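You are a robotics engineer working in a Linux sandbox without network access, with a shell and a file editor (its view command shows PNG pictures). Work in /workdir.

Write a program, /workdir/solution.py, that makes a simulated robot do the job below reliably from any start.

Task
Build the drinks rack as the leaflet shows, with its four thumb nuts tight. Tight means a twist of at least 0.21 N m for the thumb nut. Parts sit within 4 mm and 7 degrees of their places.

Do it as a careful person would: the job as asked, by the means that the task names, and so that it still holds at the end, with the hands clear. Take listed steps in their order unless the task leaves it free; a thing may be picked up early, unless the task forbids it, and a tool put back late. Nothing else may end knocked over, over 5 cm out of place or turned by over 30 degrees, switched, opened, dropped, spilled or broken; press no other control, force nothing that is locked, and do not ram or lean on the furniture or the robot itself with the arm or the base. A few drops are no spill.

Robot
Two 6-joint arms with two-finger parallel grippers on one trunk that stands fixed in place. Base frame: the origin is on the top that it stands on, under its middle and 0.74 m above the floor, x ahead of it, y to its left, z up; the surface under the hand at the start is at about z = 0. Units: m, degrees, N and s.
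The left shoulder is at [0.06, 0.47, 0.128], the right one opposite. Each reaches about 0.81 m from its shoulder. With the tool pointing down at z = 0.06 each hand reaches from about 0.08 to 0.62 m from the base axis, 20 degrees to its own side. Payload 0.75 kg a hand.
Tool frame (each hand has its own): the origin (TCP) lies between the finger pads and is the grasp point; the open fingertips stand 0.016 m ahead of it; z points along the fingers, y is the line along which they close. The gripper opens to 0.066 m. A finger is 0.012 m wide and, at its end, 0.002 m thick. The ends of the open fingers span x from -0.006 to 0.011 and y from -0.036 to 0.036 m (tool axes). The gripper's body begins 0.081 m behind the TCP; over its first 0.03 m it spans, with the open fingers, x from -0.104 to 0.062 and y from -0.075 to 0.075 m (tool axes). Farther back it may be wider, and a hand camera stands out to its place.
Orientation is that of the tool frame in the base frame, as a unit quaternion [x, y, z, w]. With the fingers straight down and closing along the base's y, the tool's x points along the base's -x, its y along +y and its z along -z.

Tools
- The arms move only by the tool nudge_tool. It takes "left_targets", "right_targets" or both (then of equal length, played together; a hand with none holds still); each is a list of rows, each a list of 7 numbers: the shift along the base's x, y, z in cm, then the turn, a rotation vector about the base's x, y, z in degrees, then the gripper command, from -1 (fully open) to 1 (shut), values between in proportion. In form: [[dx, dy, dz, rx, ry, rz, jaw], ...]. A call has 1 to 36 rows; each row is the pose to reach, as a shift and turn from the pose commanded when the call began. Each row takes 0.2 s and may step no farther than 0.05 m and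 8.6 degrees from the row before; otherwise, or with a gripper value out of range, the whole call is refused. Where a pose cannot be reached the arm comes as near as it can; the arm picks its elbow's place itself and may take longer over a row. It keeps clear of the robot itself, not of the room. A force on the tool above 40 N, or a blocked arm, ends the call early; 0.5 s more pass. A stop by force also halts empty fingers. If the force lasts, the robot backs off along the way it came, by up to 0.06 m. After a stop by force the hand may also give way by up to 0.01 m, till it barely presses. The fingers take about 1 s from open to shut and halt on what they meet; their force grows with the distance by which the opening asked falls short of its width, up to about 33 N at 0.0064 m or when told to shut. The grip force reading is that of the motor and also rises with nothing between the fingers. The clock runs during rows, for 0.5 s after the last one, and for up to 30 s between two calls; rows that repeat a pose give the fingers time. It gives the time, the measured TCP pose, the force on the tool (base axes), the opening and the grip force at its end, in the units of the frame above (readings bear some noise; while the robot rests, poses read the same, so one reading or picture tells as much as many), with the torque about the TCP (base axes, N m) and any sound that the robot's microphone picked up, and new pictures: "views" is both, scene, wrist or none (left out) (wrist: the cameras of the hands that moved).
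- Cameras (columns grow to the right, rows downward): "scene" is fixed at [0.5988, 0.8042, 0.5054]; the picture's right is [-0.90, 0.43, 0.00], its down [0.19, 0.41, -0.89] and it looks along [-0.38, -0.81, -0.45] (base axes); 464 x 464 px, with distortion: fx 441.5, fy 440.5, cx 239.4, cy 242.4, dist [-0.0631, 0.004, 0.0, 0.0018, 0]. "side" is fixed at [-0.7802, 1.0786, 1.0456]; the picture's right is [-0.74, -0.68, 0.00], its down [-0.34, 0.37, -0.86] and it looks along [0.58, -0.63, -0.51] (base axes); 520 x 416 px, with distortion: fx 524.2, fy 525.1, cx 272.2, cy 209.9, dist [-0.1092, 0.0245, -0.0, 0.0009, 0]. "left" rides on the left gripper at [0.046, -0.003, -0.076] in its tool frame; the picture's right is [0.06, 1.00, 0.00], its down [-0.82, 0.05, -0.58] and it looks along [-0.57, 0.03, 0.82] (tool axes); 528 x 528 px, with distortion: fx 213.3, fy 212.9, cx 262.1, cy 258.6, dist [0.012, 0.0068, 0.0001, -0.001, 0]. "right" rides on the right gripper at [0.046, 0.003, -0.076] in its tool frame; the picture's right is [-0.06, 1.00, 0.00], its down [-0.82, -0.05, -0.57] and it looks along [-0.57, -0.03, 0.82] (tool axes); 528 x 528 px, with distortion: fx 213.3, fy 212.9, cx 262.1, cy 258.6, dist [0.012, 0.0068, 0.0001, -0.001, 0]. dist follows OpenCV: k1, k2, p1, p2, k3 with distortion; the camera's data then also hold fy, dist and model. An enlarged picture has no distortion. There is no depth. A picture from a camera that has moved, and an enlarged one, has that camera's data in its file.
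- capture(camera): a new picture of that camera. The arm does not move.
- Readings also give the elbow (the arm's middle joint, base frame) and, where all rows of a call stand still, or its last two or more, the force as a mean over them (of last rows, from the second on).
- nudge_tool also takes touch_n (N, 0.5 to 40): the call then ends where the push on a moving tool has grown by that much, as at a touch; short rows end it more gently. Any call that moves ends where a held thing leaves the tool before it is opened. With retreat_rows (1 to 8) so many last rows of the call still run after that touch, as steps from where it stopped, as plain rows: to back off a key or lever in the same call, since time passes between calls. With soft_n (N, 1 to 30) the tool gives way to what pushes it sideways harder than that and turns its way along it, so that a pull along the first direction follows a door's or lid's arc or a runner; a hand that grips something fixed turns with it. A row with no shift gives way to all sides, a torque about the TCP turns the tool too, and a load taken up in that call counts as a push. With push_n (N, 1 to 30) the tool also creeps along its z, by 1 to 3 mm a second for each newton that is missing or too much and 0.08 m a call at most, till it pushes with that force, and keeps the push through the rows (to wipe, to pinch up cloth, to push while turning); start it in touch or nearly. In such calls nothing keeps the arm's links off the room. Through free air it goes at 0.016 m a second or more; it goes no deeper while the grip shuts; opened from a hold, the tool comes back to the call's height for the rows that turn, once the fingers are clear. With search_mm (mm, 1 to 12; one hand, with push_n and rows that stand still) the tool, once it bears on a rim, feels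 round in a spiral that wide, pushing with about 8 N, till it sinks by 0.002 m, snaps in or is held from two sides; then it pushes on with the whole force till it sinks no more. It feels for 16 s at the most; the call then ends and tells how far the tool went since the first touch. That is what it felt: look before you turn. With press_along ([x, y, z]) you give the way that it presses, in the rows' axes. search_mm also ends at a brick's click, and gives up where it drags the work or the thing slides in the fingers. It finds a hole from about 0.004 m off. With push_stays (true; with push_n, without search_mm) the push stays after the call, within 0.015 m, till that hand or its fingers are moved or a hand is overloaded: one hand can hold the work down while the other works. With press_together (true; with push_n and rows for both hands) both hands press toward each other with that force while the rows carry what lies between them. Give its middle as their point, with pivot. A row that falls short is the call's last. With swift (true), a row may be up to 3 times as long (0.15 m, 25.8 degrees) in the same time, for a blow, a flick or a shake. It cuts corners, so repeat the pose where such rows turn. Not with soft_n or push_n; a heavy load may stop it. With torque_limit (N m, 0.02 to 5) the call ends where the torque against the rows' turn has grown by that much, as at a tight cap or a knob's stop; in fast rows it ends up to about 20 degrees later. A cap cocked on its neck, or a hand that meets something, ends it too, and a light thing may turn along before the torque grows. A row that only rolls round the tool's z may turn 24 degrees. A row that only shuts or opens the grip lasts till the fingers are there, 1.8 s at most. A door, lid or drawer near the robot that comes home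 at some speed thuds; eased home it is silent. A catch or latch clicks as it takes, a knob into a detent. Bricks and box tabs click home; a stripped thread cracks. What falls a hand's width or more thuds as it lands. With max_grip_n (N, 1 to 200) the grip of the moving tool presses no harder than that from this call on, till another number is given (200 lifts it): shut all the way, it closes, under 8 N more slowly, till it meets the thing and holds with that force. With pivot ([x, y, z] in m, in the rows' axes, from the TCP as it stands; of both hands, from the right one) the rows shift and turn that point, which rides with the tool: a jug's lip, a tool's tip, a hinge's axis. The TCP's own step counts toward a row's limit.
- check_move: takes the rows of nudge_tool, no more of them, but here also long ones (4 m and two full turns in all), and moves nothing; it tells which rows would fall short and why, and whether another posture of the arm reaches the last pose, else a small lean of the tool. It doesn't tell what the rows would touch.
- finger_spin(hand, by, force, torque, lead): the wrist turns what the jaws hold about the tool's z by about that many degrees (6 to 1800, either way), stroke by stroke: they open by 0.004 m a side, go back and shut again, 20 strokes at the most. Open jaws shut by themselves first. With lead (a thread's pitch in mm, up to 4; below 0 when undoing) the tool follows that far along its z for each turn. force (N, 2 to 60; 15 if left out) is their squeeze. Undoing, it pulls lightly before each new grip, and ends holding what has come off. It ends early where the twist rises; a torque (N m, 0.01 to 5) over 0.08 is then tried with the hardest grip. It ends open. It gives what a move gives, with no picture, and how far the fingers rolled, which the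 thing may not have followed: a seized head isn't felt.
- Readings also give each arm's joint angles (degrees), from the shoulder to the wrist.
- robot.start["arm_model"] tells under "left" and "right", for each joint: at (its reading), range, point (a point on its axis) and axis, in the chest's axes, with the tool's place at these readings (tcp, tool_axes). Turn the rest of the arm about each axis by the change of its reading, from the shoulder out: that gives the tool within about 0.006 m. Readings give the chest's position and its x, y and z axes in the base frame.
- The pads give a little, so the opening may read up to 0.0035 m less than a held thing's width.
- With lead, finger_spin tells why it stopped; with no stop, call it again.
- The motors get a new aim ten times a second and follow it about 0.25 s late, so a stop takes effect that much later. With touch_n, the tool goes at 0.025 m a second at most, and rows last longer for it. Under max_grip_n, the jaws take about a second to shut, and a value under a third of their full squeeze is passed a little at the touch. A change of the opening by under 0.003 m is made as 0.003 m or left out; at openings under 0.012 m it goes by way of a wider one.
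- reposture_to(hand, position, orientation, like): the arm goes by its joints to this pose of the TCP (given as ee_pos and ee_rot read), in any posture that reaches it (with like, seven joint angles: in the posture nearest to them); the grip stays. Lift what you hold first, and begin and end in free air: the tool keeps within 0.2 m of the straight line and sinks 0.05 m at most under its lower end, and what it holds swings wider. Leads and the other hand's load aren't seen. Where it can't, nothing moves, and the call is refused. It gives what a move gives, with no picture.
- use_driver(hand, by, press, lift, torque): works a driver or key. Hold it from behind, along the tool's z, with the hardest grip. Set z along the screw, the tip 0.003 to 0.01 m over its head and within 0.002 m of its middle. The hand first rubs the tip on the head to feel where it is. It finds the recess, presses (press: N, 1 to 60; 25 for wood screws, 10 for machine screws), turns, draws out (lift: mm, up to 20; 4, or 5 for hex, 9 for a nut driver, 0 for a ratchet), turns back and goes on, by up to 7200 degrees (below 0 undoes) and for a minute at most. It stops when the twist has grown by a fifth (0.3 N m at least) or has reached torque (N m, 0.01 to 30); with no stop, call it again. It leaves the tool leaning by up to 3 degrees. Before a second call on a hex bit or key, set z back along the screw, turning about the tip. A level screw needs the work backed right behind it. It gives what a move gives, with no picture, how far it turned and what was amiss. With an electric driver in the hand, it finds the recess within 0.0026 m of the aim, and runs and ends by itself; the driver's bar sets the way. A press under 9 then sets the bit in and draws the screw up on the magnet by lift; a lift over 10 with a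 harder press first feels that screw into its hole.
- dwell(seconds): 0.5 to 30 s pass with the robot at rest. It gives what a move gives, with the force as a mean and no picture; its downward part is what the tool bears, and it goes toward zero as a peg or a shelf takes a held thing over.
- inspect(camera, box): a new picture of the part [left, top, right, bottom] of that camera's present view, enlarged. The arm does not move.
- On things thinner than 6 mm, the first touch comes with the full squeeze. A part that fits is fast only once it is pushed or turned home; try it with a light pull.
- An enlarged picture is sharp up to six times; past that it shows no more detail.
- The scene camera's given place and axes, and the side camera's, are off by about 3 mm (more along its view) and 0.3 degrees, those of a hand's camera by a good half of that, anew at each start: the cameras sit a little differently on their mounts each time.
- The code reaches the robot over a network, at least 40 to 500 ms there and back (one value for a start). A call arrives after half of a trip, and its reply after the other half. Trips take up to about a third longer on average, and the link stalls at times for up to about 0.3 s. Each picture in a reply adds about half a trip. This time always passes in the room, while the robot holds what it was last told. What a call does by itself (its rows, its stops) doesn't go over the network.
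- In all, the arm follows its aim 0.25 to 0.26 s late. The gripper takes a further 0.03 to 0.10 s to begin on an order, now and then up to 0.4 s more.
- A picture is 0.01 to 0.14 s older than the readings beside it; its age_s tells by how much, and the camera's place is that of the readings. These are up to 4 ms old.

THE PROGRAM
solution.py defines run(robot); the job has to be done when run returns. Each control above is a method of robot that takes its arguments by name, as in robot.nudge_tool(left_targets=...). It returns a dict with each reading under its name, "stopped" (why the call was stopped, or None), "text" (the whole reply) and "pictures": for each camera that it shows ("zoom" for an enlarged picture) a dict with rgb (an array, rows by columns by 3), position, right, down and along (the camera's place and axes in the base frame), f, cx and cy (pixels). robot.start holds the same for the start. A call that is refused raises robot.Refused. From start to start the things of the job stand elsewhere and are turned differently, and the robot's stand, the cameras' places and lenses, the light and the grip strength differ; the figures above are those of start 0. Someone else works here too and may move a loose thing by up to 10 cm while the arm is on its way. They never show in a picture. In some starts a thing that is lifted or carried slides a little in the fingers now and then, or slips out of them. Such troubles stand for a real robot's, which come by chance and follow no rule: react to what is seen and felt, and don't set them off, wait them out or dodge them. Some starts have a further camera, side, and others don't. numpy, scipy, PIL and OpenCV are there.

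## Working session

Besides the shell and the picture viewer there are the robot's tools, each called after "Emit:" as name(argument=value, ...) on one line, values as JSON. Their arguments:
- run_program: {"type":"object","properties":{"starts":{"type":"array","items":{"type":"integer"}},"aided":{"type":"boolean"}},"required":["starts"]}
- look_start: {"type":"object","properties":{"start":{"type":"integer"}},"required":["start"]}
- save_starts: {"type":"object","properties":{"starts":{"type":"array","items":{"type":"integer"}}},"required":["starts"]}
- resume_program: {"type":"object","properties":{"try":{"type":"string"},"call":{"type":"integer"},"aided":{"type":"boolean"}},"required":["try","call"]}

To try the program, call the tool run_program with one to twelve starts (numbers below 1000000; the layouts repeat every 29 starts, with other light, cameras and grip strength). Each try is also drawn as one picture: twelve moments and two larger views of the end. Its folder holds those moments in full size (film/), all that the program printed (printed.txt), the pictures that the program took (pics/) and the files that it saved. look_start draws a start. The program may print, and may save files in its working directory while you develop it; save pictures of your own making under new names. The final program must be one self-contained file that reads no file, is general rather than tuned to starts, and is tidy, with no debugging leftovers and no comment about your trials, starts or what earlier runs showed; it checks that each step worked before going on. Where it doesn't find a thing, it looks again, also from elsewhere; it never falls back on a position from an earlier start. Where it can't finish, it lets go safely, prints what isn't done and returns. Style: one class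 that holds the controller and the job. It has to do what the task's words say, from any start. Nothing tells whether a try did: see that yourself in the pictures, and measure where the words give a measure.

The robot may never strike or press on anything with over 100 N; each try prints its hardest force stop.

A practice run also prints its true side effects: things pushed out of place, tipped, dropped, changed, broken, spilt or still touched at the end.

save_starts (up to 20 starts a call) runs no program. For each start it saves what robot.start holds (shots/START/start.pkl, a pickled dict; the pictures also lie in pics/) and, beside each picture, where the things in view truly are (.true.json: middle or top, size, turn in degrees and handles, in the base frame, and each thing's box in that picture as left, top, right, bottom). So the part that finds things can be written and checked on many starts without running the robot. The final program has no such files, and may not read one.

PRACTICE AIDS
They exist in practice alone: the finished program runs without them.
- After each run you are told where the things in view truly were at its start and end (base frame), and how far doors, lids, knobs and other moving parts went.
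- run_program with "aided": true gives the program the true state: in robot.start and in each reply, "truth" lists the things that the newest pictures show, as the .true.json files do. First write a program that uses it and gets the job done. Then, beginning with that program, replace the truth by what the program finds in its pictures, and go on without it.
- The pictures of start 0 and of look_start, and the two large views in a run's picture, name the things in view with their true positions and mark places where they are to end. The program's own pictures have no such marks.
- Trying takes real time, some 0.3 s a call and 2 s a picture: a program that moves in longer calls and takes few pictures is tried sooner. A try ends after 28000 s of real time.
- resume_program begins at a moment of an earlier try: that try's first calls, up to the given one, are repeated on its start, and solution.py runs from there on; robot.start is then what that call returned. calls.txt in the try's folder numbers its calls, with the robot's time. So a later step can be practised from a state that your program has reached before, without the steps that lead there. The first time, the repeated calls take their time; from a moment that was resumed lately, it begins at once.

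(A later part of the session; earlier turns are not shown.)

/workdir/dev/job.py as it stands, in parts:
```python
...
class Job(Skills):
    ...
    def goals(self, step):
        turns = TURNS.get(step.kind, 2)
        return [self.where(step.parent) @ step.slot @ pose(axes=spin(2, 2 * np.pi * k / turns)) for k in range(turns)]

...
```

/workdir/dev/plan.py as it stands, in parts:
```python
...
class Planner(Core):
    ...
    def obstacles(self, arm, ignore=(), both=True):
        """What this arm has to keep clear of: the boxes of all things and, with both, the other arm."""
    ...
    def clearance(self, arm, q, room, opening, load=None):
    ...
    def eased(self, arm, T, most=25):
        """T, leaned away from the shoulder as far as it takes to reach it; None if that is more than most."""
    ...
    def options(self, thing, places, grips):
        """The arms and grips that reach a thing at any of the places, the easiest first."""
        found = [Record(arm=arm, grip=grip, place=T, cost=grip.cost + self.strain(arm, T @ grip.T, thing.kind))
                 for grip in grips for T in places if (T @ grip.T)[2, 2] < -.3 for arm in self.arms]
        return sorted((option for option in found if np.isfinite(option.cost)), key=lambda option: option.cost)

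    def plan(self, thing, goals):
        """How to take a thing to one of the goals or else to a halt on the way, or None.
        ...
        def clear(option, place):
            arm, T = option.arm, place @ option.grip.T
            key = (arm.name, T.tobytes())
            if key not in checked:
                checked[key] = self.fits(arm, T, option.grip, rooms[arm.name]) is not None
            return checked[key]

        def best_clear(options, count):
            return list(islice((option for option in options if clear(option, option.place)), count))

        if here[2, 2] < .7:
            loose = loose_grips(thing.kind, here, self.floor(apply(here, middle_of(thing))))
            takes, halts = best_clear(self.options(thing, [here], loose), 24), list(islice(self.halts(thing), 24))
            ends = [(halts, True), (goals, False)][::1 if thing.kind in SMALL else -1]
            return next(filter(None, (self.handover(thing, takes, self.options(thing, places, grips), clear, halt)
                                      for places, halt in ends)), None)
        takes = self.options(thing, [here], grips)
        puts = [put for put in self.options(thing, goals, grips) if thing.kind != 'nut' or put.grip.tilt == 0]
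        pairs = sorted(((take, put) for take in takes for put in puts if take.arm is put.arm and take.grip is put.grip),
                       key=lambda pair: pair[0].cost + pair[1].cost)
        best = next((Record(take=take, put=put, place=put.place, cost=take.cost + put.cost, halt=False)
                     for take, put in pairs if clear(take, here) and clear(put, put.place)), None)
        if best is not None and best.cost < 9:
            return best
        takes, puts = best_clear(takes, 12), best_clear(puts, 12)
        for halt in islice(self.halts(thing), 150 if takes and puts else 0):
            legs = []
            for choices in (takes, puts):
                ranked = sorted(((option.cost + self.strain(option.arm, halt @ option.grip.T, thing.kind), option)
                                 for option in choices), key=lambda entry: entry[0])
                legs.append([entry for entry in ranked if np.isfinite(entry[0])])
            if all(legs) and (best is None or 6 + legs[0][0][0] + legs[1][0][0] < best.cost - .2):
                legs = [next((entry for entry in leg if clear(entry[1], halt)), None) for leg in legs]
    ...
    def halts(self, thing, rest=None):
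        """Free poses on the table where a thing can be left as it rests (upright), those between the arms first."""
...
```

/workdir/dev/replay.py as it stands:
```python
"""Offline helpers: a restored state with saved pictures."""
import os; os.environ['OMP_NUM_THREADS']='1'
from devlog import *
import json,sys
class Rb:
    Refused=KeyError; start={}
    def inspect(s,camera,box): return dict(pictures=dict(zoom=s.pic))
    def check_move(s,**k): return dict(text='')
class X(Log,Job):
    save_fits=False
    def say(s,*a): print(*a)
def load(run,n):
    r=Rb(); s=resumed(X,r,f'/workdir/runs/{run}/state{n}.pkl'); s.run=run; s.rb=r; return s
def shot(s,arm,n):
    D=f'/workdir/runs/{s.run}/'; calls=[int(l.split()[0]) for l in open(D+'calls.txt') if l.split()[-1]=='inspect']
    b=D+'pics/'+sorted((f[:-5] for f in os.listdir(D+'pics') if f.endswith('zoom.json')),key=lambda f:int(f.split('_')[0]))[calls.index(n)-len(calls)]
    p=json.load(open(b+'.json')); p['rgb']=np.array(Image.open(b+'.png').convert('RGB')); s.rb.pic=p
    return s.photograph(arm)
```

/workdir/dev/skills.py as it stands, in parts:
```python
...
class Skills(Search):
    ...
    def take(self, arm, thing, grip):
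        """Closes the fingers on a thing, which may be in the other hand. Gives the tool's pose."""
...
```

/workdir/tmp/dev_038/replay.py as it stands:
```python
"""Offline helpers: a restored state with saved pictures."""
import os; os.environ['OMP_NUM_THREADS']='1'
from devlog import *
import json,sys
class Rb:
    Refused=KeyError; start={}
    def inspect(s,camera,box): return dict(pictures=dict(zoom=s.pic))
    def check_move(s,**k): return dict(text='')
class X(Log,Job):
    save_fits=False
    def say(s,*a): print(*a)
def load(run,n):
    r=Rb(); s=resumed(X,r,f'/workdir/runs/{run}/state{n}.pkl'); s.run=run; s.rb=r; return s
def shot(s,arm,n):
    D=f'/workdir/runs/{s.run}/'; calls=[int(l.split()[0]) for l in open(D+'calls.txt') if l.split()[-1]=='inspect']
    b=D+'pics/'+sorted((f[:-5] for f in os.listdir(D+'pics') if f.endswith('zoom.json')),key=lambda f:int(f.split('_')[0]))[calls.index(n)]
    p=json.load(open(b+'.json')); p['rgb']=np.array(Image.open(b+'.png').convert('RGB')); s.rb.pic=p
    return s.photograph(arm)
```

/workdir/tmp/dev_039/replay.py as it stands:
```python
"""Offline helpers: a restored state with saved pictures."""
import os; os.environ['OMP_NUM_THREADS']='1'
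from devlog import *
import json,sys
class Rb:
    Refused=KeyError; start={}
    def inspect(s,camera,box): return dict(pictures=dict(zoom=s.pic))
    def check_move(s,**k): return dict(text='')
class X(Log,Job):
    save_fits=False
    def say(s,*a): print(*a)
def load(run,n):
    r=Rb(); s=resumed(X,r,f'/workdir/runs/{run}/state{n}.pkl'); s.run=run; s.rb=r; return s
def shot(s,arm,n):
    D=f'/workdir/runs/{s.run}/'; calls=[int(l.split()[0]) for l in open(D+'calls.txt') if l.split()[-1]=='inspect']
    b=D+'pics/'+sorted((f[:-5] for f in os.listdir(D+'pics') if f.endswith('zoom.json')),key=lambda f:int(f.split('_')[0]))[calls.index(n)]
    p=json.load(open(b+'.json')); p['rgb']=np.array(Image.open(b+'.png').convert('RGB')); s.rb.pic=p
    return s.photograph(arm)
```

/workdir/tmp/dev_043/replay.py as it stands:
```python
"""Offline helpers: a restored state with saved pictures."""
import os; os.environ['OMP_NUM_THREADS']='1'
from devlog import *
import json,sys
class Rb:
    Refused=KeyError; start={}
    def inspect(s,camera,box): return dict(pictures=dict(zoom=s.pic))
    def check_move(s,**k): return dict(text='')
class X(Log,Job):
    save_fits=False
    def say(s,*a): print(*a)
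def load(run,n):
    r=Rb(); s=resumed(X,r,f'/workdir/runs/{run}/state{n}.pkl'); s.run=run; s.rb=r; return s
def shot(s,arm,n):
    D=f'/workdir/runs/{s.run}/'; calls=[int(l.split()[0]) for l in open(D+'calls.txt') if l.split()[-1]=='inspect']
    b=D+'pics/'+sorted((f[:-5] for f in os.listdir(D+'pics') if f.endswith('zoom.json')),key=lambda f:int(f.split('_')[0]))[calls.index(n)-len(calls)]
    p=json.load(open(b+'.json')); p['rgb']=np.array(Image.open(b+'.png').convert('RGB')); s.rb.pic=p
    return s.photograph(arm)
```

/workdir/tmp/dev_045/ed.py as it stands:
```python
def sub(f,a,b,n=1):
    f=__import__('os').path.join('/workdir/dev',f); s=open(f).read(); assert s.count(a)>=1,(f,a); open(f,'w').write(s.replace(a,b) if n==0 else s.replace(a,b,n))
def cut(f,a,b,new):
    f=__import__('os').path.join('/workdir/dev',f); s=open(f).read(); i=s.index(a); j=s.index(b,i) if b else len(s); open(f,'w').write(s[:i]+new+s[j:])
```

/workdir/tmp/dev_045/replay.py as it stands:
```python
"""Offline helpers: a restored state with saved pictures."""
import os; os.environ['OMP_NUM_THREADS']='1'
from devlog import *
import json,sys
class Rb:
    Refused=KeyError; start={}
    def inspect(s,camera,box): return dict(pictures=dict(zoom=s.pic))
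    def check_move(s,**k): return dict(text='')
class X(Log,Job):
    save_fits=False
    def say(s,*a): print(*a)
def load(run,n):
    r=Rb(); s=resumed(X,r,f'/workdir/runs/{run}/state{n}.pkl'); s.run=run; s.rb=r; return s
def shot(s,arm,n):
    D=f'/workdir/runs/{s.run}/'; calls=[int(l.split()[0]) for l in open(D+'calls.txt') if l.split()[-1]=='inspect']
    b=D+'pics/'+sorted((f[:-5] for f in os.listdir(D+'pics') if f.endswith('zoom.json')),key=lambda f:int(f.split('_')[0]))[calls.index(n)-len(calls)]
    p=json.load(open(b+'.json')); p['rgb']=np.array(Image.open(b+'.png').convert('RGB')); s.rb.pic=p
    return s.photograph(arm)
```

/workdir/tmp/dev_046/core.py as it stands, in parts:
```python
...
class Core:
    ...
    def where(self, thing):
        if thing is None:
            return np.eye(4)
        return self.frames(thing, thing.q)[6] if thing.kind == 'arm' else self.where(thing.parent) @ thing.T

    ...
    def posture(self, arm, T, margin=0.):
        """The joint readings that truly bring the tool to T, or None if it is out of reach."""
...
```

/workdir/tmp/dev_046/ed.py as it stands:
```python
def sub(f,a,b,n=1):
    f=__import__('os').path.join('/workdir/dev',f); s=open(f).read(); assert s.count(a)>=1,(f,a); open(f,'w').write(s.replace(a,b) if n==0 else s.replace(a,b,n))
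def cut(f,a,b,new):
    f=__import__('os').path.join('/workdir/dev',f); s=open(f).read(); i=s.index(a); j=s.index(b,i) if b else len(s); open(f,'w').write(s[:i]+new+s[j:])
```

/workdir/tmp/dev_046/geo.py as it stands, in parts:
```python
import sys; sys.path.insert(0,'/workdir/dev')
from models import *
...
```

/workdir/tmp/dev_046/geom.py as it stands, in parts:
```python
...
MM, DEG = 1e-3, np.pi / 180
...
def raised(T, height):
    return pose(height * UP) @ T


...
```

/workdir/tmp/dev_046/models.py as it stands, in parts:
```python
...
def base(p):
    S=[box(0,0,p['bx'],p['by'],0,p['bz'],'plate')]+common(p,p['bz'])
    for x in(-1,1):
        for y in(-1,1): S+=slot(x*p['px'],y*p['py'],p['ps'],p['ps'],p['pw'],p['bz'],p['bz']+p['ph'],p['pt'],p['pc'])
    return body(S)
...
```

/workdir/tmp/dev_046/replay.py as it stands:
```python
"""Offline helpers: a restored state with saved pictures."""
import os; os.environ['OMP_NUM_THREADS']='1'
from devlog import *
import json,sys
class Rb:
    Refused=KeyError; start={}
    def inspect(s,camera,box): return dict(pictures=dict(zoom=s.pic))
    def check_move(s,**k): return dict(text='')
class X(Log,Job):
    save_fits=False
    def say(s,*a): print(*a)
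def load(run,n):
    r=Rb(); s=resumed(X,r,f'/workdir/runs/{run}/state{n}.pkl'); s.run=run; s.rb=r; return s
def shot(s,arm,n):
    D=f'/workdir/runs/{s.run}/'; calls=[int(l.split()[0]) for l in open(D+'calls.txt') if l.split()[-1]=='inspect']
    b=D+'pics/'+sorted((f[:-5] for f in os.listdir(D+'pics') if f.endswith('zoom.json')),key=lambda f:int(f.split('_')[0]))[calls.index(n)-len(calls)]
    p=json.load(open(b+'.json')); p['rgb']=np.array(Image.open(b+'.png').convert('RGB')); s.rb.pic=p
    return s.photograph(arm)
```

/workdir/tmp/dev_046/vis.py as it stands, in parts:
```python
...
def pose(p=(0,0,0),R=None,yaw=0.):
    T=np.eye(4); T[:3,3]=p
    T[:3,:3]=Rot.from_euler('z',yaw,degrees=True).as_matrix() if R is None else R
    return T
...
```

```bash
cd /workdir; cat > /tmp/t8.py <<'E'
import sys; sys.path.insert(0,'/workdir/dev')
from replay import *
s=load('047_start108',407); th=s.deck; st=s.steps[10]
here=s.where(th); print(here[:3,3]*1000,s.base.T[:3,3]*1000,s.leaflet.T[:3,3]*1000, s.left.errors[:6]/DEG, s.left.errors[6:9]*1000)
rooms={a.name:s.obstacles(a,[th],both=False) for a in s.arms}
for nm,places in (('take',[here]),('put',s.goals(st))):
    ops=s.options(th,places,s.grips['deck'])
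    print(nm,len(ops))
    for o in ops:
        T=o.place@o.grip.T
        P=[s.eased(o.arm,p) for p in (T,raised(T,.04),T@pose((0,0,-.03)))]
        print('  ',o.arm.name,s.grips['deck'].index(o.grip) if 0 else [k for k,g in enumerate(s.grips['deck']) if g is o.grip],o.grip.tilt,round(o.cost,1),[None if p is None else round(1000*s.clearance(o.arm,s.posture(o.arm,p),rooms[o.arm.name],.022),1) for p in P], (s.posture(o.arm,T)/DEG).round())
E
python3 /tmp/t8.py
```

```text
[364.25 226.64   0.01] [359.37 -68.08   0.03] [533.8  -94.43  -0.06] [ 0.24  0.35 -0.33 -0.9  -0.78  4.23] [-4.08 -2.06  0.54]
take 59
   left [25] 0 0.0 [np.float64(17.8), np.float64(24.3), np.float64(21.3)] [-43.  11.  25.   1.  55.  43.]
   left [59] 0 0.1 [np.float64(17.8), np.float64(24.1), np.float64(21.2)] [-35.  22.   8.   1.  61.  51.]
   left [24] -10 0.1 [np.float64(1.6), np.float64(1.5), np.float64(-3.7)] [-47.  15.  19.   8.  64.  36.]
   left [58] -10 0.2 [np.float64(1.6), np.float64(1.5), np.float64(-3.7)] [-39.  25.   3.   9.  69.  44.]
   left [26] 10 0.2 [np.float64(17.6), 50.0, np.float64(47.2)] [-38.   8.  31. -10.  47.  55.]
   left [60] 10 0.2 [np.float64(17.6), 50.0, np.float64(47.2)] [-31.  19.  14. -10.  54.  62.]
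   left [42] 0 0.4 [np.float64(17.8), 50.0, np.float64(47.8)] [ -34.   21.   10.    1.   60. -128.]
   left [23] -20 0.4 [np.float64(-13.7), np.float64(-13.8), np.float64(-22.5)] [-50.  20.  13.  14.  73.  30.]
   left [41] -10 0.5 [np.float64(17.8), 50.0, np.float64(47.4)] [ -30.   18.   15.  -10.   54. -117.]
   left [8] 0 0.5 [np.float64(17.8), 50.0, np.float64(47.8)] [ -42.   10.   26.    1.   54. -136.]
   left [57] -20 0.5 [np.float64(-13.7), np.float64(-13.8), np.float64(-24.0)] [-42.  30.  -3.  16.  78.  39.]
   left [7] -10 0.5 [np.float64(17.8), 50.0, np.float64(47.3)] [ -37.    7.   32.  -11.   47. -124.]
   left [61] 20 0.5 [np.float64(17.5), 50.0, np.float64(45.7)] [-26.  17.  18. -24.  49.  75.]
   left [27] 20 0.5 [np.float64(17.5), 50.0, np.float64(45.7)] [-33.   6.  36. -25.  42.  72.]
   left [43] 10 0.5 [np.float64(17.6), 50.0, np.float64(47.2)] [ -38.   25.    4.    9.   69. -135.]
   left [9] 10 0.6 [np.float64(17.6), 50.0, np.float64(47.2)] [ -46.   14.   20.    8.   63. -144.]
   left [40] -20 0.8 [np.float64(17.8), 50.0, np.float64(46.0)] [ -25.   17.   19.  -24.   49. -104.]
   left [44] 20 0.8 [np.float64(17.5), np.float64(47.4), np.float64(40.2)] [ -41.   29.   -2.   16.   78. -141.]
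   left [6] -20 0.8 [np.float64(17.8), 50.0, np.float64(46.0)] [ -32.    5.   36.  -26.   41. -107.]
   left [10] 20 0.8 [np.float64(17.5), 50.0, np.float64(40.8)] [ -49.   19.   15.   14.   73. -149.]
   left [22] -30 0.9 [np.float64(-22.6), np.float64(-22.5), np.float64(-22.5)] [-53.  26.   8.  19.  82.  27.]
   left [56] -30 1.0 [np.float64(-24.9), np.float64(-25.0), np.float64(-25.0)] [-45.  35.  -9.  22.  87.  36.]
   left [62] 30 1.1 [np.float64(17.3), 50.0, np.float64(43.3)] [-22.  17.  22. -39.  48.  91.]
   left [28] 30 1.2 [np.float64(17.3), 50.0, np.float64(43.3)] [-28.   5.  40. -44.  40.  92.]
   left [45] 30 1.2 [np.float64(2.9), np.float64(28.3), np.float64(8.1)] [ -44.   34.   -8.   22.   87. -144.]
   left [11] 30 1.2 [np.float64(5.0), np.float64(30.0), np.float64(10.3)] [ -52.   25.    9.   19.   82. -153.]
   left [39] -30 1.4 [np.float64(17.8), 50.0, np.float64(43.8)] [-21.  17.  23. -40.  47. -87.]
   left [5] -30 1.4 [np.float64(17.8), 50.0, np.float64(43.8)] [-27.   5.  41. -45.  40. -86.]
   left [21] -40 1.6 [np.float64(-32.9), np.float64(-22.5), np.float64(-24.8)] [-55.  32.   2.  22.  92.  25.]
   left [55] -40 1.7 [np.float64(-35.8), np.float64(-30.0), np.float64(-29.6)] [-47.  41. -16.  27.  96.  34.]
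   left [46] 40 1.7 [np.float64(-30.6), np.float64(-4.0), np.float64(-25.2)] [ -47.   40.  -15.   27.   96. -146.]
   left [12] 40 1.7 [np.float64(-26.8), np.float64(-1.4), np.float64(-21.0)] [ -55.   31.    3.   23.   91. -155.]
   left [63] 40 1.9 [np.float64(17.2), 50.0, np.float64(40.1)] [-17.  18.  26. -54.  49. 108.]
   left [29] 40 2.1 [np.float64(17.2), 50.0, np.float64(40.1)] [-22.   6.  44. -62.  43. 113.]
   left [38] -40 2.2 [np.float64(17.8), 50.0, np.float64(40.8)] [-17.  18.  26. -55.  49. -71.]
   left [47] 50 2.3 [np.float64(-52.8), np.float64(-32.8), np.float64(-42.9)] [ -49.   46.  -21.   32.  105. -146.]
   left [13] 50 2.3 [np.float64(-43.4), np.float64(-27.5), np.float64(-33.4)] [ -56.   37.   -3.   26.  100. -156.]
   left [4] -40 2.4 [np.float64(17.8), 50.0, np.float64(40.8)] [-21.   7.  44. -63.  43. -65.]
   left [20] -50 2.5 [np.float64(-44.2), np.float64(-30.9), np.float64(-33.4)] [-57.  38.  -4.  26. 100.  23.]
   left [54] -50 2.6 [np.float64(-52.9), np.float64(-37.3), np.float64(-42.9)] [-49.  47. -22.  32. 105.  34.]
   left [64] 50 2.9 [np.float64(17.0), 50.0, np.float64(36.3)] [-13.  20.  28. -68.  54. 122.]
   left [14] 60 3.0 [np.float64(-47.4), np.float64(-36.2), np.float64(-38.3)] [ -58.   43.   -8.   30.  109. -157.]
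   left [48] 60 3.1 [np.float64(-43.1), np.float64(-42.9), np.float64(-39.1)] [ -50.   52.  -27.   38.  113. -145.]
   left [30] 50 3.2 [np.float64(17.0), 50.0, np.float64(36.3)] [-18.  10.  47. -76.  50. 131.]
   left [37] -50 3.4 [np.float64(-0.7), np.float64(33.3), np.float64(13.9)] [-13.  21.  28. -68.  54. -57.]
   left [19] -60 3.6 [np.float64(-50.9), np.float64(-34.6), np.float64(-41.1)] [-58.  44.  -9.  30. 109.  23.]
   left [3] -50 3.6 [np.float64(3.1), np.float64(35.0), np.float64(16.6)] [-17.  11.  47. -77.  50. -47.]
   left [53] -60 3.7 [np.float64(-43.1), np.float64(-42.9), np.float64(-39.1)] [-50.  54. -28.  38. 113.  35.]
   left [65] 60 3.9 [np.float64(16.9), 50.0, np.float64(30.8)] [-10.  24.  30. -78.  61. 134.]
   left [31] 60 4.3 [np.float64(16.9), 50.0, np.float64(31.9)] [-13.  15.  48. -86.  59. 144.]
   left [36] -60 4.7 [np.float64(-20.6), np.float64(8.5), np.float64(-5.6)] [-10.  25.  30. -78.  62. -45.]
   left [2] -60 4.9 [np.float64(-20.6), np.float64(11.3), np.float64(-5.6)] [-13.  16.  48. -86.  59. -34.]
   right [19] -60 5.0 [np.float64(-33.6), np.float64(-33.5), np.float64(-29.6)] [ 63.  63. -46.  56.  28. 112.]
   left [66] 70 5.0 [np.float64(-0.3), np.float64(39.7), np.float64(10.0)] [ -8.  30.  30. -85.  70. 143.]
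   left [32] 70 5.4 [np.float64(-0.3), np.float64(39.7), np.float64(10.0)] [-10.  22.  49. -91.  69. 155.]
   right [15] 70 5.5 [np.float64(-33.5), np.float64(-33.4), np.float64(-29.5)] [  62.   62.  -40.   89.   26. -101.]
   left [35] -70 6.1 [np.float64(-24.0), np.float64(-7.4), np.float64(-24.8)] [ -7.  31.  30. -85.  70. -36.]
   left [1] -70 6.3 [np.float64(-24.0), np.float64(-7.4), np.float64(-24.8)] [ -9.  24.  49. -91.  69. -24.]
   right [18] -70 7.0 [np.float64(-33.5), np.float64(-33.4), np.float64(-29.5)] [ 62.  63. -39.  92.  26.  76.]
put 40
   right [42] 0 0.1 [np.float64(48.6), np.float64(47.6), np.float64(48.0)] [ 50.  24. -25.  -0.  92.  48.]
   right [43] 10 0.1 [50.0, 50.0, 50.0] [ 53.  19. -17.  -8.  83.  52.]
   right [41] -10 0.2 [np.float64(42.8), np.float64(41.0), np.float64(40.7)] [ 46.  30. -34.   7. 102.  46.]
   right [44] 20 0.4 [50.0, 50.0, 50.0] [ 57.  15.  -9. -17.  75.  58.]
   right [10] 20 0.4 [np.float64(40.8), np.float64(38.9), np.float64(41.1)] [ 62.  31. -35. -18.  85.  61.]
   right [59] 0 0.4 [np.float64(49.6), np.float64(48.8), np.float64(49.1)] [  50.   23.  -23.   -0.   91. -131.]
   right [58] -10 0.5 [50.0, 50.0, 50.0] [  54.   18.  -15.   -8.   82. -127.]
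   right [60] 10 0.5 [np.float64(43.9), np.float64(42.3), np.float64(41.9)] [  47.   28.  -32.    7.  101. -134.]
   right [24] -10 0.7 [np.float64(36.9), np.float64(33.3), np.float64(35.6)] [  59.   36.  -44.   -9.   94. -123.]
   right [23] -20 0.8 [np.float64(41.6), np.float64(40.0), np.float64(42.0)] [  63.   31.  -33.  -18.   85. -119.]
   right [57] -20 0.8 [50.0, 50.0, 50.0] [  58.   14.   -8.  -18.   74. -121.]
   right [11] 30 0.8 [np.float64(44.7), np.float64(44.0), np.float64(46.1)] [ 66.  28. -26. -28.  78.  67.]
   right [45] 30 0.8 [50.0, 50.0, 50.0] [ 61.  12.  -2. -28.  68.  67.]
   right [22] -30 1.3 [np.float64(45.3), np.float64(44.8), np.float64(46.7)] [  66.   27.  -25.  -28.   77. -112.]
   right [56] -30 1.3 [50.0, 50.0, 50.0] [  61.   11.   -1.  -28.   68. -112.]
   right [12] 40 1.5 [np.float64(47.2), np.float64(47.6), np.float64(49.0)] [ 69.  25. -18. -39.  72.  76.]
   left [12] 40 1.5 [np.float64(39.3), np.float64(38.4), np.float64(40.7)] [-71.  35. -36.  39.  79. -78.]
   right [46] 40 1.5 [50.0, 50.0, 50.0] [ 64.  10.   5. -41.  63.  77.]
   left [22] -30 1.5 [np.float64(36.9), np.float64(34.6), np.float64(37.4)] [-68.  38. -45.  28.  86. 108.]
   left [21] -40 2.1 [np.float64(39.8), np.float64(39.1), np.float64(41.2)] [-71.  35. -35.  39.  79. 100.]
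   right [21] -40 2.1 [np.float64(47.5), np.float64(48.0), np.float64(49.4)] [  69.   25.  -17.  -40.   72. -103.]
   right [55] -40 2.1 [50.0, 50.0, 50.0] [  65.   10.    6.  -41.   63. -101.]
   left [13] 50 2.3 [np.float64(41.2), np.float64(41.4), np.float64(42.8)] [-73.  33. -28.  50.  75. -87.]
   right [13] 50 2.3 [np.float64(48.3), np.float64(49.4), 50.0] [ 72.  24. -12. -51.  69.  86.]
   right [47] 50 2.4 [50.0, 50.0, 50.0] [ 68.   9.  11. -54.  61.  90.]
   left [20] -50 3.1 [np.float64(41.4), np.float64(41.7), np.float64(43.0)] [-74.  33. -27.  51.  74.  91.]
   right [20] -50 3.1 [np.float64(48.3), np.float64(49.6), 50.0] [ 72.  24. -11. -52.  69. -93.]
   right [54] -50 3.2 [50.0, 50.0, 50.0] [ 68.   9.  12. -55.  61. -89.]
   left [14] 60 3.3 [np.float64(41.6), np.float64(42.6), np.float64(43.3)] [-76.  33. -22.  62.  73. -97.]
   right [14] 60 3.3 [np.float64(46.4), np.float64(49.8), np.float64(50.0)] [ 74.  24.  -6. -64.  68.  96.]
   right [48] 60 3.5 [np.float64(45.5), 50.0, 50.0] [ 71.  10.  16. -68.  62. 102.]
   left [19] -60 4.3 [np.float64(41.6), np.float64(42.7), np.float64(43.3)] [-76.  33. -21.  63.  72.  82.]
   right [19] -60 4.4 [np.float64(44.5), np.float64(49.8), np.float64(49.8)] [ 75.  25.  -5. -64.  68. -82.]
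   right [53] -60 4.5 [np.float64(43.8), 50.0, 50.0] [ 71.  10.  16. -68.  62. -76.]
   left [15] 70 4.5 [np.float64(40.3), np.float64(42.6), np.float64(42.5)] [ -77.   34.  -17.   74.   73. -107.]
   right [15] 70 4.5 [np.float64(40.3), np.float64(49.1), np.float64(48.3)] [ 76.  26.  -2. -76.  70. 107.]
   right [49] 70 4.7 [np.float64(39.8), 50.0, 50.0] [ 73.  12.  20. -80.  66. 114.]
   left [18] -70 5.9 [np.float64(38.1), np.float64(42.5), np.float64(42.3)] [-78.  34. -16.  75.  73.  72.]
   right [18] -70 5.9 [np.float64(38.1), np.float64(48.9), np.float64(47.9)] [ 76.  26.  -1. -76.  70. -72.]
   right [52] -70 6.0 [np.float64(37.2), 50.0, 50.0] [ 73.  13.  21. -81.  66. -64.]
```

```bash
cd /workdir; python3 - <<'E'
import sys; sys.path.insert(0,'dev')
from ed import *
sub('plan.py',"            return list(islice((option for option in options if clear(option, option.place)), count))\n",
"            return [option for arm in self.arms\n                    for option in islice((o for o in options if o.arm is arm and clear(o, o.place)), count)]\n")
sub('plan.py',"best_clear(self.options(thing, [here], loose), 24)","best_clear(self.options(thing, [here], loose), 18)")
sub('plan.py',"takes, puts = best_clear(takes, 12), best_clear(puts, 12)","takes, puts = best_clear(takes, 10), best_clear(puts, 10)")
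E
cat > /tmp/t9.py <<'E'
import sys; sys.path.insert(0,'/workdir/dev')
from replay import *
import time
s=load('047_start108',407); th=s.deck; st=s.steps[10]
t=time.time(); p=s.plan(th,s.goals(st)); print(p and (p.take.arm.name,p.take.grip.tilt,p.cost,p.halt,p.place[:3,3]*1000,p.place[:2,0]),time.time()-t)
print(len(list(s.halts(th))))
th.T=p.place
t=time.time(); p=s.plan(th,s.goals(st)); print(p and (p.take.arm.name,p.take.grip.tilt,p.cost,p.halt,p.place[:3,3]*1000,p.place[:2,0]),time.time()-t)
E
python3 /tmp/t9.py; for a in "110 1125 1150" "113 905 985" "113 1222 1250"; do set -- $a; echo "=== $a"; awk -F'#' -v lo=$2 -v hi=$3 '{split($2,a," "); if (a[1]>=lo && a[1]<=hi) print}' runs/047_start$1/out.txt | grep -v -E "lined up|pic[0-9]+ |in hand|twist" | cut -c1-200; done
```

```text
('left', 0, np.float64(7.643032780480786), True, array([ 80., 240.,   0.]), array([-0.5 ,  0.87])) 4.63300347328186
5
('left', -30, np.float64(2.413522987155062), False, array([359.42, -68.14, 153.03]), array([1., 0.])) 0.028325796127319336
=== 110 1125 1150
2036.2 #1128   placed [ 0.27 -0.4  -0.27 -0.02 -0.17  0.01]
2036.2 #1128 SAVED 1128
2036.2 #1128 PLAN divider right right tilt 40 0.005 3.2 False [ 293.5  -258.15    8.  ] [357.09  33.41 171.98]
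2056.7 #1137   gripped 0.0038 32.9 [ 0.43  1.4  -0.71 -0.03  0.08  0.01]
2059.5 #1139 TROUBLE there is no clear way
=== 113 905 985
1471.6 #912 SAVED 912
1471.6 #912 PLAN nut left left tilt 20 0.028 7.6 True [ 20.48 343.82  -0.07] [ 170. -120.    0.]
1491.5 #921   REPLY left None ["left hand out of reach, approached as far as the arm can: row 1 (row 1: the arm would meet the robot's body; short by 0.006 m and 0.0 degrees)"]
1495.3 #923   gripped 0.0272 20.6 [-2.05 -1.23  4.76 -0.22  0.29  0.03]
1496.2 #924   REPLY left None ["left hand out of reach, approached as far as the arm can: row 1 (row 1: the arm would meet the robot's body; short by 0.005 m and 0.0 degrees)"]
1513.0 #932   entered [-0.54 -0.05  0.28  0.02  0.27  0.09] [-0.1, -0.2, 1.1]
1514.4 #933   seated [-1.03  1.44 -2.81  0.22  0.42  0.08] [1.4, -7.0, 1.7]
1514.4 #934   short [-2.08  1.84 -1.57  0.9   1.02  0.1 ]
1519.3 #938   placed [-0.87 -0.79 -1.47  0.15 -0.6  -0.19]
1519.3 #938 PLAN nut right right tilt 0 0.028 0.2 False [ 169.23 -119.21   -1.47] [ 258.2  -205.94  177.28]
1541.4 #948   gripped 0.0268 21.2 [-0.15  0.94 -0.6   0.07 -0.15  0.12]
1543.6 #951 TROUBLE there is no clear way
1548.3 #954   entered [-0.29  0.12  0.37  0.03 -0.04  0.03] [0.7, -0.5, 1.1]
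1549.7 #955   seated [-0.3  -0.02 -0.04 -0.09 -0.02  0.03] [0.3, -1.5, 8.7]
1549.7 #956   short [ 0.15 -0.66  0.39  0.16  0.26  0.16]
1554.5 #960   placed [ 0.22 -0.01 -0.77 -1.48  0.47 -0.14]
1559.3 #963 PINCH nut right 20 0.028 1.1 [ 0.14 -0.09  0.  ]
1568.8 #970   pinched 0.0272 [ 0.78  1.77 -1.05  0.12 -0.05 -0.11]
1576.6 #974   entered [ 0.04 -0.51  0.78 -0.13 -0.13  0.1 ] [-1.0, 1.4, 0.6]
1578.0 #975   seated [-0.98 -0.29 -0.89  0.07  0.26 -0.63] [-1.5, -0.7, 6.9]
1578.0 #976   short [-0.01 -0.88 -0.29  0.62  0.12 -0.52]
1582.7 #980   placed [-0.2  -0.27 -0.73 -0.05  0.11 -0.15]
1582.7 #980 PLAN nut right right tilt 0 0.028 0.0 False [139.82 -90.29  -0.68] [ 258.59 -205.77  177.3 ]
=== 113 1222 1250
1981.0 #1224   placed [ 0.11 -0.58 -0.57  0.65  0.03  0.16]
1981.0 #1224 SAVED 1224
1981.0 #1224 PLAN red left left tilt -20 0.036 3.6 False [336.42 134.57  -0.01] [250.52  24.92 171.91]
2002.7 #1235   gripped 0.0352 21.3 [-0.39 -0.79  0.34 -0.19  0.13  0.03]
2005.0 #1238 TROUBLE there is no clear way
2009.6 #1241   entered [-0.76  0.5   1.04 -0.09  0.3   0.13] [1.9, -0.1, 2.0]
2011.0 #1242   seated [ 0.83 -0.6   1.3  -0.14 -0.3  -0.  ] [-3.2, 2.4, 5.3]
2011.0 #1243   short [-0.59  0.72  0.92  1.12  0.02  0.09]
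2025.4 #1249   placed [-0.77  0.29 -0.29  0.13  0.25 -0.34]
2025.4 #1249 PLAN red left left tilt -30 0.036 4.9 False [334.99 134.81   0.3 ] [250.49  25.37 171.88]
```

```bash
cd /workdir; cat dev/sim.py; cat dev/fake.py; ls shots | tr '\n' ' '; ls shots/3 shots/3/pics; python3 -c "
import json;d=json.load(open('/workdir/shots/3/pics/'+[f for f in __import__('os').listdir('/workdir/shots/3/pics') if 'scene' in f and 'true' in f][0]));print(str(d)[:2500])"
```

```text
"""Ideal kinematic stand-in, for smoke tests."""
import os; os.environ['OMP_NUM_THREADS']='1'
import sys,pickle,traceback
from devlog import *
import fake, job
from job import *
STIFFNESS*=100000
class Sim:
    class Refused(Exception): pass
    def __init__(s,k,nuts=((.23,.39),(.34,.42),(.15,.15),(.61,.23))):
        s.start=pickle.load(open(f'/workdir/shots/{k}/start.pkl','rb')); s.w=w=Planner(); w.wake_up(s); w.furnish()
        fake.populate(w,[t for t in fake.truth(k) if 'nut' not in t['name']])
        for p in nuts: w.new_thing('nut',pose((*p,0)))
        s.cmd={a.name:w.where(a) for a in w.arms}; s.t=0; s.hook=None
    def reply(s,stopped=None,text=''):
        r=dict(time_s=s.t,stopped=stopped,text=text)
        for a in s.w.arms:
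            T=s.w.where(a); n=a.name
            r|={n+'_ee_pos':T[:3,3].tolist(),n+'_ee_rot':Rotation.from_matrix(T[:3,:3]).as_quat().tolist(),n+'_gripper_width':a.width,n+'_finger_force':0.,n+'_ft_force':[0,0,0],n+'_ft_torque':[0,0,0]}
        return r
    def goto(s,a,T):
        q=joints_for(pose(-a.shoulder)@T); s.cmd[a.name]=T
        if q is None: return False
        a.q=q; return True
    def jaw(s,a,width):
        w=s.w; th=w.held(a); T=w.where(a)
        if th is not None and width>a.width+.001:
            P=w.where(th); th.parent=None
            if P[2,2]>.98:
                z=min((0,.008,.018,.153,.171,.177),key=lambda z:abs(z-P[2,3])); P=pose((P[0,3],P[1,3],z),spin(2,np.arctan2(P[1,0],P[0,0])))
            th.T=P; th=None
        if th is None:
            if width<a.width:
                for t in w.things[::-1]:
                    if t.kind in DEPTH:
                        R=inverse(w.where(t))@T; p=apply(R,PAD)
                        for lo,hi in t.shape.boxes:
                            e=abs(R[:3,1])@(hi-lo) if t.kind!='nut' else .0283
                            if (p>lo-.003).all() and (p<hi+.003).all() and width<e<a.width+.002 and abs(R[:3,1]).max()>(.95 if t.kind!='nut' else 0):
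                                t.T=inverse(T)@w.where(t); t.parent=a; a.width=e-.0011; return
            a.width=width
    def nudge_tool(s,views,left_targets=None,right_targets=None,**k):
        a=s.w.left if left_targets else s.w.right; rows=left_targets or right_targets; T0=s.cmd[a.name]; ok=True
        assert len(rows)<=36
        if 'torque_limit' in k:
            s.n=getattr(s,'n',0)+1
            if s.n%4==3 or k['torque_limit']>.2: s.cmd[a.name]=s.w.where(a); return s.reply('torque')
        for r in rows:
            ok&=s.goto(a,pose(T0[:3,3]+np.array(r[:3])/100,turn(np.array(r[3:6])*DEG)@T0[:3,:3])); s.jaw(a,.033*(1-r[6])); s.t+=.2
            if s.hook and s.hook(a): return s.reply('left the tool')
        return s.reply(text='' if ok else 'out of reach')
    def reposture_to(s,hand,position,orientation,like):
        s.goto(getattr(s.w,hand),pose(position,Rotation.from_quat(orientation).as_matrix())); return s.reply()
    def dwell(s,seconds): return s.reply()
    def check_move(s,**k):
        assert len(list(k.values())[0])<=36
        return dict(text='')
    def finger_spin(s,hand,**k):
        a=getattr(s.w,hand); th=s.w.held(a)
        if th is not None: s.goto(a,raised(s.w.where(a),.171-s.w.where(th)[2,3]))
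        s.jaw(a,.037); return s.reply(text='the twist rose to 0.30 N m')
    def inspect(s,camera,box):
        w=s.w; a=getattr(w,camera); k=528/(box[2]-box[0]); f=a.lens.f*k; c=(a.lens.centre+.5-box[:2])*k-.5; C=w.camera(a)
        n=352; u=(np.dstack(np.meshgrid(np.arange(n),np.arange(n))).reshape(-1,2)+.5)*528/n-.5
        d,col,who=cast(w.scene(a),rays(Record(f=f,centre=c),u),C[2,:3]); col[np.isnan(col[:,0])]=40; col[who<0]=140
        return dict(pictures=dict(zoom=dict(rgb=cv2.resize(col.reshape(n,n,3).astype(np.uint8),(528,528)),position=C[:3,3],right=C[:3,0],down=C[:3,1],along=C[:3,2],f=f,cx=c[0],cy=c[1])))
class X(Log,Job):
    save_fits=False
def make(k,**kw):
    os.makedirs(f'/workdir/tmp/sim{k}',exist_ok=True); os.chdir(f'/workdir/tmp/sim{k}'); r=Sim(k,**kw); s=X(Spy(r))
    for a in s.arms: a.trail*=0
    return r,s
if __name__=='__main__':
    r,s=make(int(sys.argv[1])); t0=time.time()
    s.build()
    print(time.time()-t0)
"""Offline stand-in: a layout from the saved truth, with an ideal robot."""
import pickle,json,glob
from plan import *
class R: pass
def truth(start):
    T={}
    for f in glob.glob(f'/workdir/shots/{start}/pics/*.true.json'):
        d=json.load(open(f)); d=d if isinstance(d,list) else d.get('things',d.get('truth'))
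        for t in d: T[(t['name'],tuple(np.round(t['centre'],2)))]=t
    return list(T.values())
def populate(s,tr,sd=4):
    sg=[t for t in tr if 'sign' in t['name']][0]['centre']
    s.base=s.new_thing('base',pose([sg[0]-.045,sg[1]+.325,0]),doubts(sd,.1,.03,1))
    s.tray=s.new_thing('tray',pose([sg[0],sg[1],0]),doubts(sd,.1,.03,1))
    s.leaflet=s.new_thing('leaflet',s.base.T@pose((.185,0,0),spin(1,30*DEG)),doubts(5,.5,.5,1))
    for k,P in(('divider',TRAY_DIVIDERS),('post',TRAY_POSTS),('sign',[(0,0)])):
        for p in P: s.new_thing(k,pose(np.r_[p,8]*MM),doubts(.5,.1,.3,.5),s.tray)
    for t in tr:
        c=np.array(t['centre'])*[1,1,0]
        if 'tag' in t['name']: s.new_thing(t['name'].split()[0],pose(c,spin(2,(t['yaw']+90)*DEG)),doubts(sd,.1,.1,3))
        if 'deck' in t['name']: s.deck=s.new_thing('deck',pose(c,spin(2,(t['yaw']+90)*DEG)),doubts(sd,.1,.1,2))
        if 'nut' in t['name']: s.new_thing('nut',pose(c),doubts(sd,.1,.1,1))
0 1 10 11 12 13 14 15 16 17 18 19 2 20 21 22 23 24 25 26 27 28 3 4 5 6 7 8 9 shots/3:
pics
start.pkl

shots/3/pics:
000_left.json
000_left.png
000_left.true.json
000_right.json
000_right.png
000_right.true.json
000_scene.json
000_scene.png
000_scene.true.json
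000_side.json
000_side.png
000_side.true.json
{'time_s': 0.0, 'things': [{'name': 'upper deck', 'centre': [0.304, 0.227, 0.015], 'size': [0.324, 0.15, 0.03], 'yaw': -4.0, 'tilt': 0, 'foot_top_z': [0.0, 0.03], 'box': [119, 281, 306, 333]}, {'name': 'rack post', 'centre': [0.445, -0.303, 0.091], 'size': [0.02, 0.02, 0.166], 'yaw': -90.0, 'tilt': 0, 'foot_top_z': [0.008, 0.174], 'box': [176, 177, 185, 227]}, {'name': 'bay divider', 'centre': [0.245, -0.312, 0.033], 'size': [0.005, 0.08, 0.05], 'yaw': -90.0, 'tilt': 0, 'foot_top_z': [0.008, 0.058], 'box': [234, 216, 261, 229]}, {'name': 'rack post', 'centre': [0.445, -0.361, 0.091], 'size': [0.02, 0.02, 0.166], 'yaw': -90.0, 'tilt': 0, 'foot_top_z': [0.008, 0.174], 'box': [180, 175, 188, 221]}, {'name': 'bay divider', 'centre': [0.245, -0.364, 0.033], 'size': [0.005, 0.08, 0.05], 'yaw': -90.0, 'tilt': 0, 'foot_top_z': [0.008, 0.058], 'box': [235, 212, 261, 216]}, {'name': 'rack post', 'centre': [0.445, -0.419, 0.091], 'size': [0.02, 0.02, 0.166], 'yaw': -90.0, 'tilt': 0, 'foot_top_z': [0.008, 0.174], 'box': [183, 172, 190, 218]}, {'name': 'bay divider', 'centre': [0.245, -0.416, 0.033], 'size': [0.005, 0.08, 0.05], 'yaw': -90.0, 'tilt': 0, 'foot_top_z': [0.008, 0.058], 'box': [235, 208, 261, 212]}, {'name': 'rack post', 'centre': [0.445, -0.477, 0.091], 'size': [0.02, 0.02, 0.166], 'yaw': -90.0, 'tilt': 0, 'foot_top_z': [0.008, 0.174], 'box': [186, 170, 192, 213]}, {'name': 'bay divider', 'centre': [0.245, -0.468, 0.033], 'size': [0.005, 0.08, 0.05], 'yaw': -90.0, 'tilt': 0, 'foot_top_z': [0.008, 0.058], 'box': [236, 205, 260, 208]}, {'name': 'red bay tag', 'centre': [0.447, -0.065, 0.015], 'size': [0.036, 0.012, 0.03], 'yaw': 143.0, 'tilt': 0, 'foot_top_z': [0.0, 0.03], 'box': [160, 247, 174, 262]}, {'name': 'orange bay tag',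 'centre': [0.137, -0.15, 0.015], 'size': [0.036, 0.012, 0.03], 'yaw': -175.0, 'tilt': 0, 'foot_top_z': [0.0, 0.03], 'box': [281, 239, 296, 251]}, {'name': 'yellow bay tag', 'centre': [0.322, 0.353, 0.015], 'size': [0.036, 0.012, 0.03], 'yaw': -46.0, 'tilt': 0, 'foot_top_z': [0.0, 0.03], 'box': [191, 322, 210, 349]}, {'name': 'green bay tag', 'centre': [0.141, 0.044, 0.015], 'size': [0.036, 0.012, 0.03], 'yaw': -127.0, 'tilt': 0, 'foot_top_z': [0.0, 0.03], 'box': [288, 262, 301, 278]}, {'name': 'blue bay tag', 'centre': [0.431, -0.173, 0.015], 'size': [0.036, 0.012, 0.03], 'yaw': -177.0, 'tilt': 0, 'foot_top_z': [0.0, 0.03], 'box': [172, 236, 187, 248]}, {'name': 'purple bay tag', 'centre': [0.114, -0.203, 0.015], 'size': [0.036, 0.0
```

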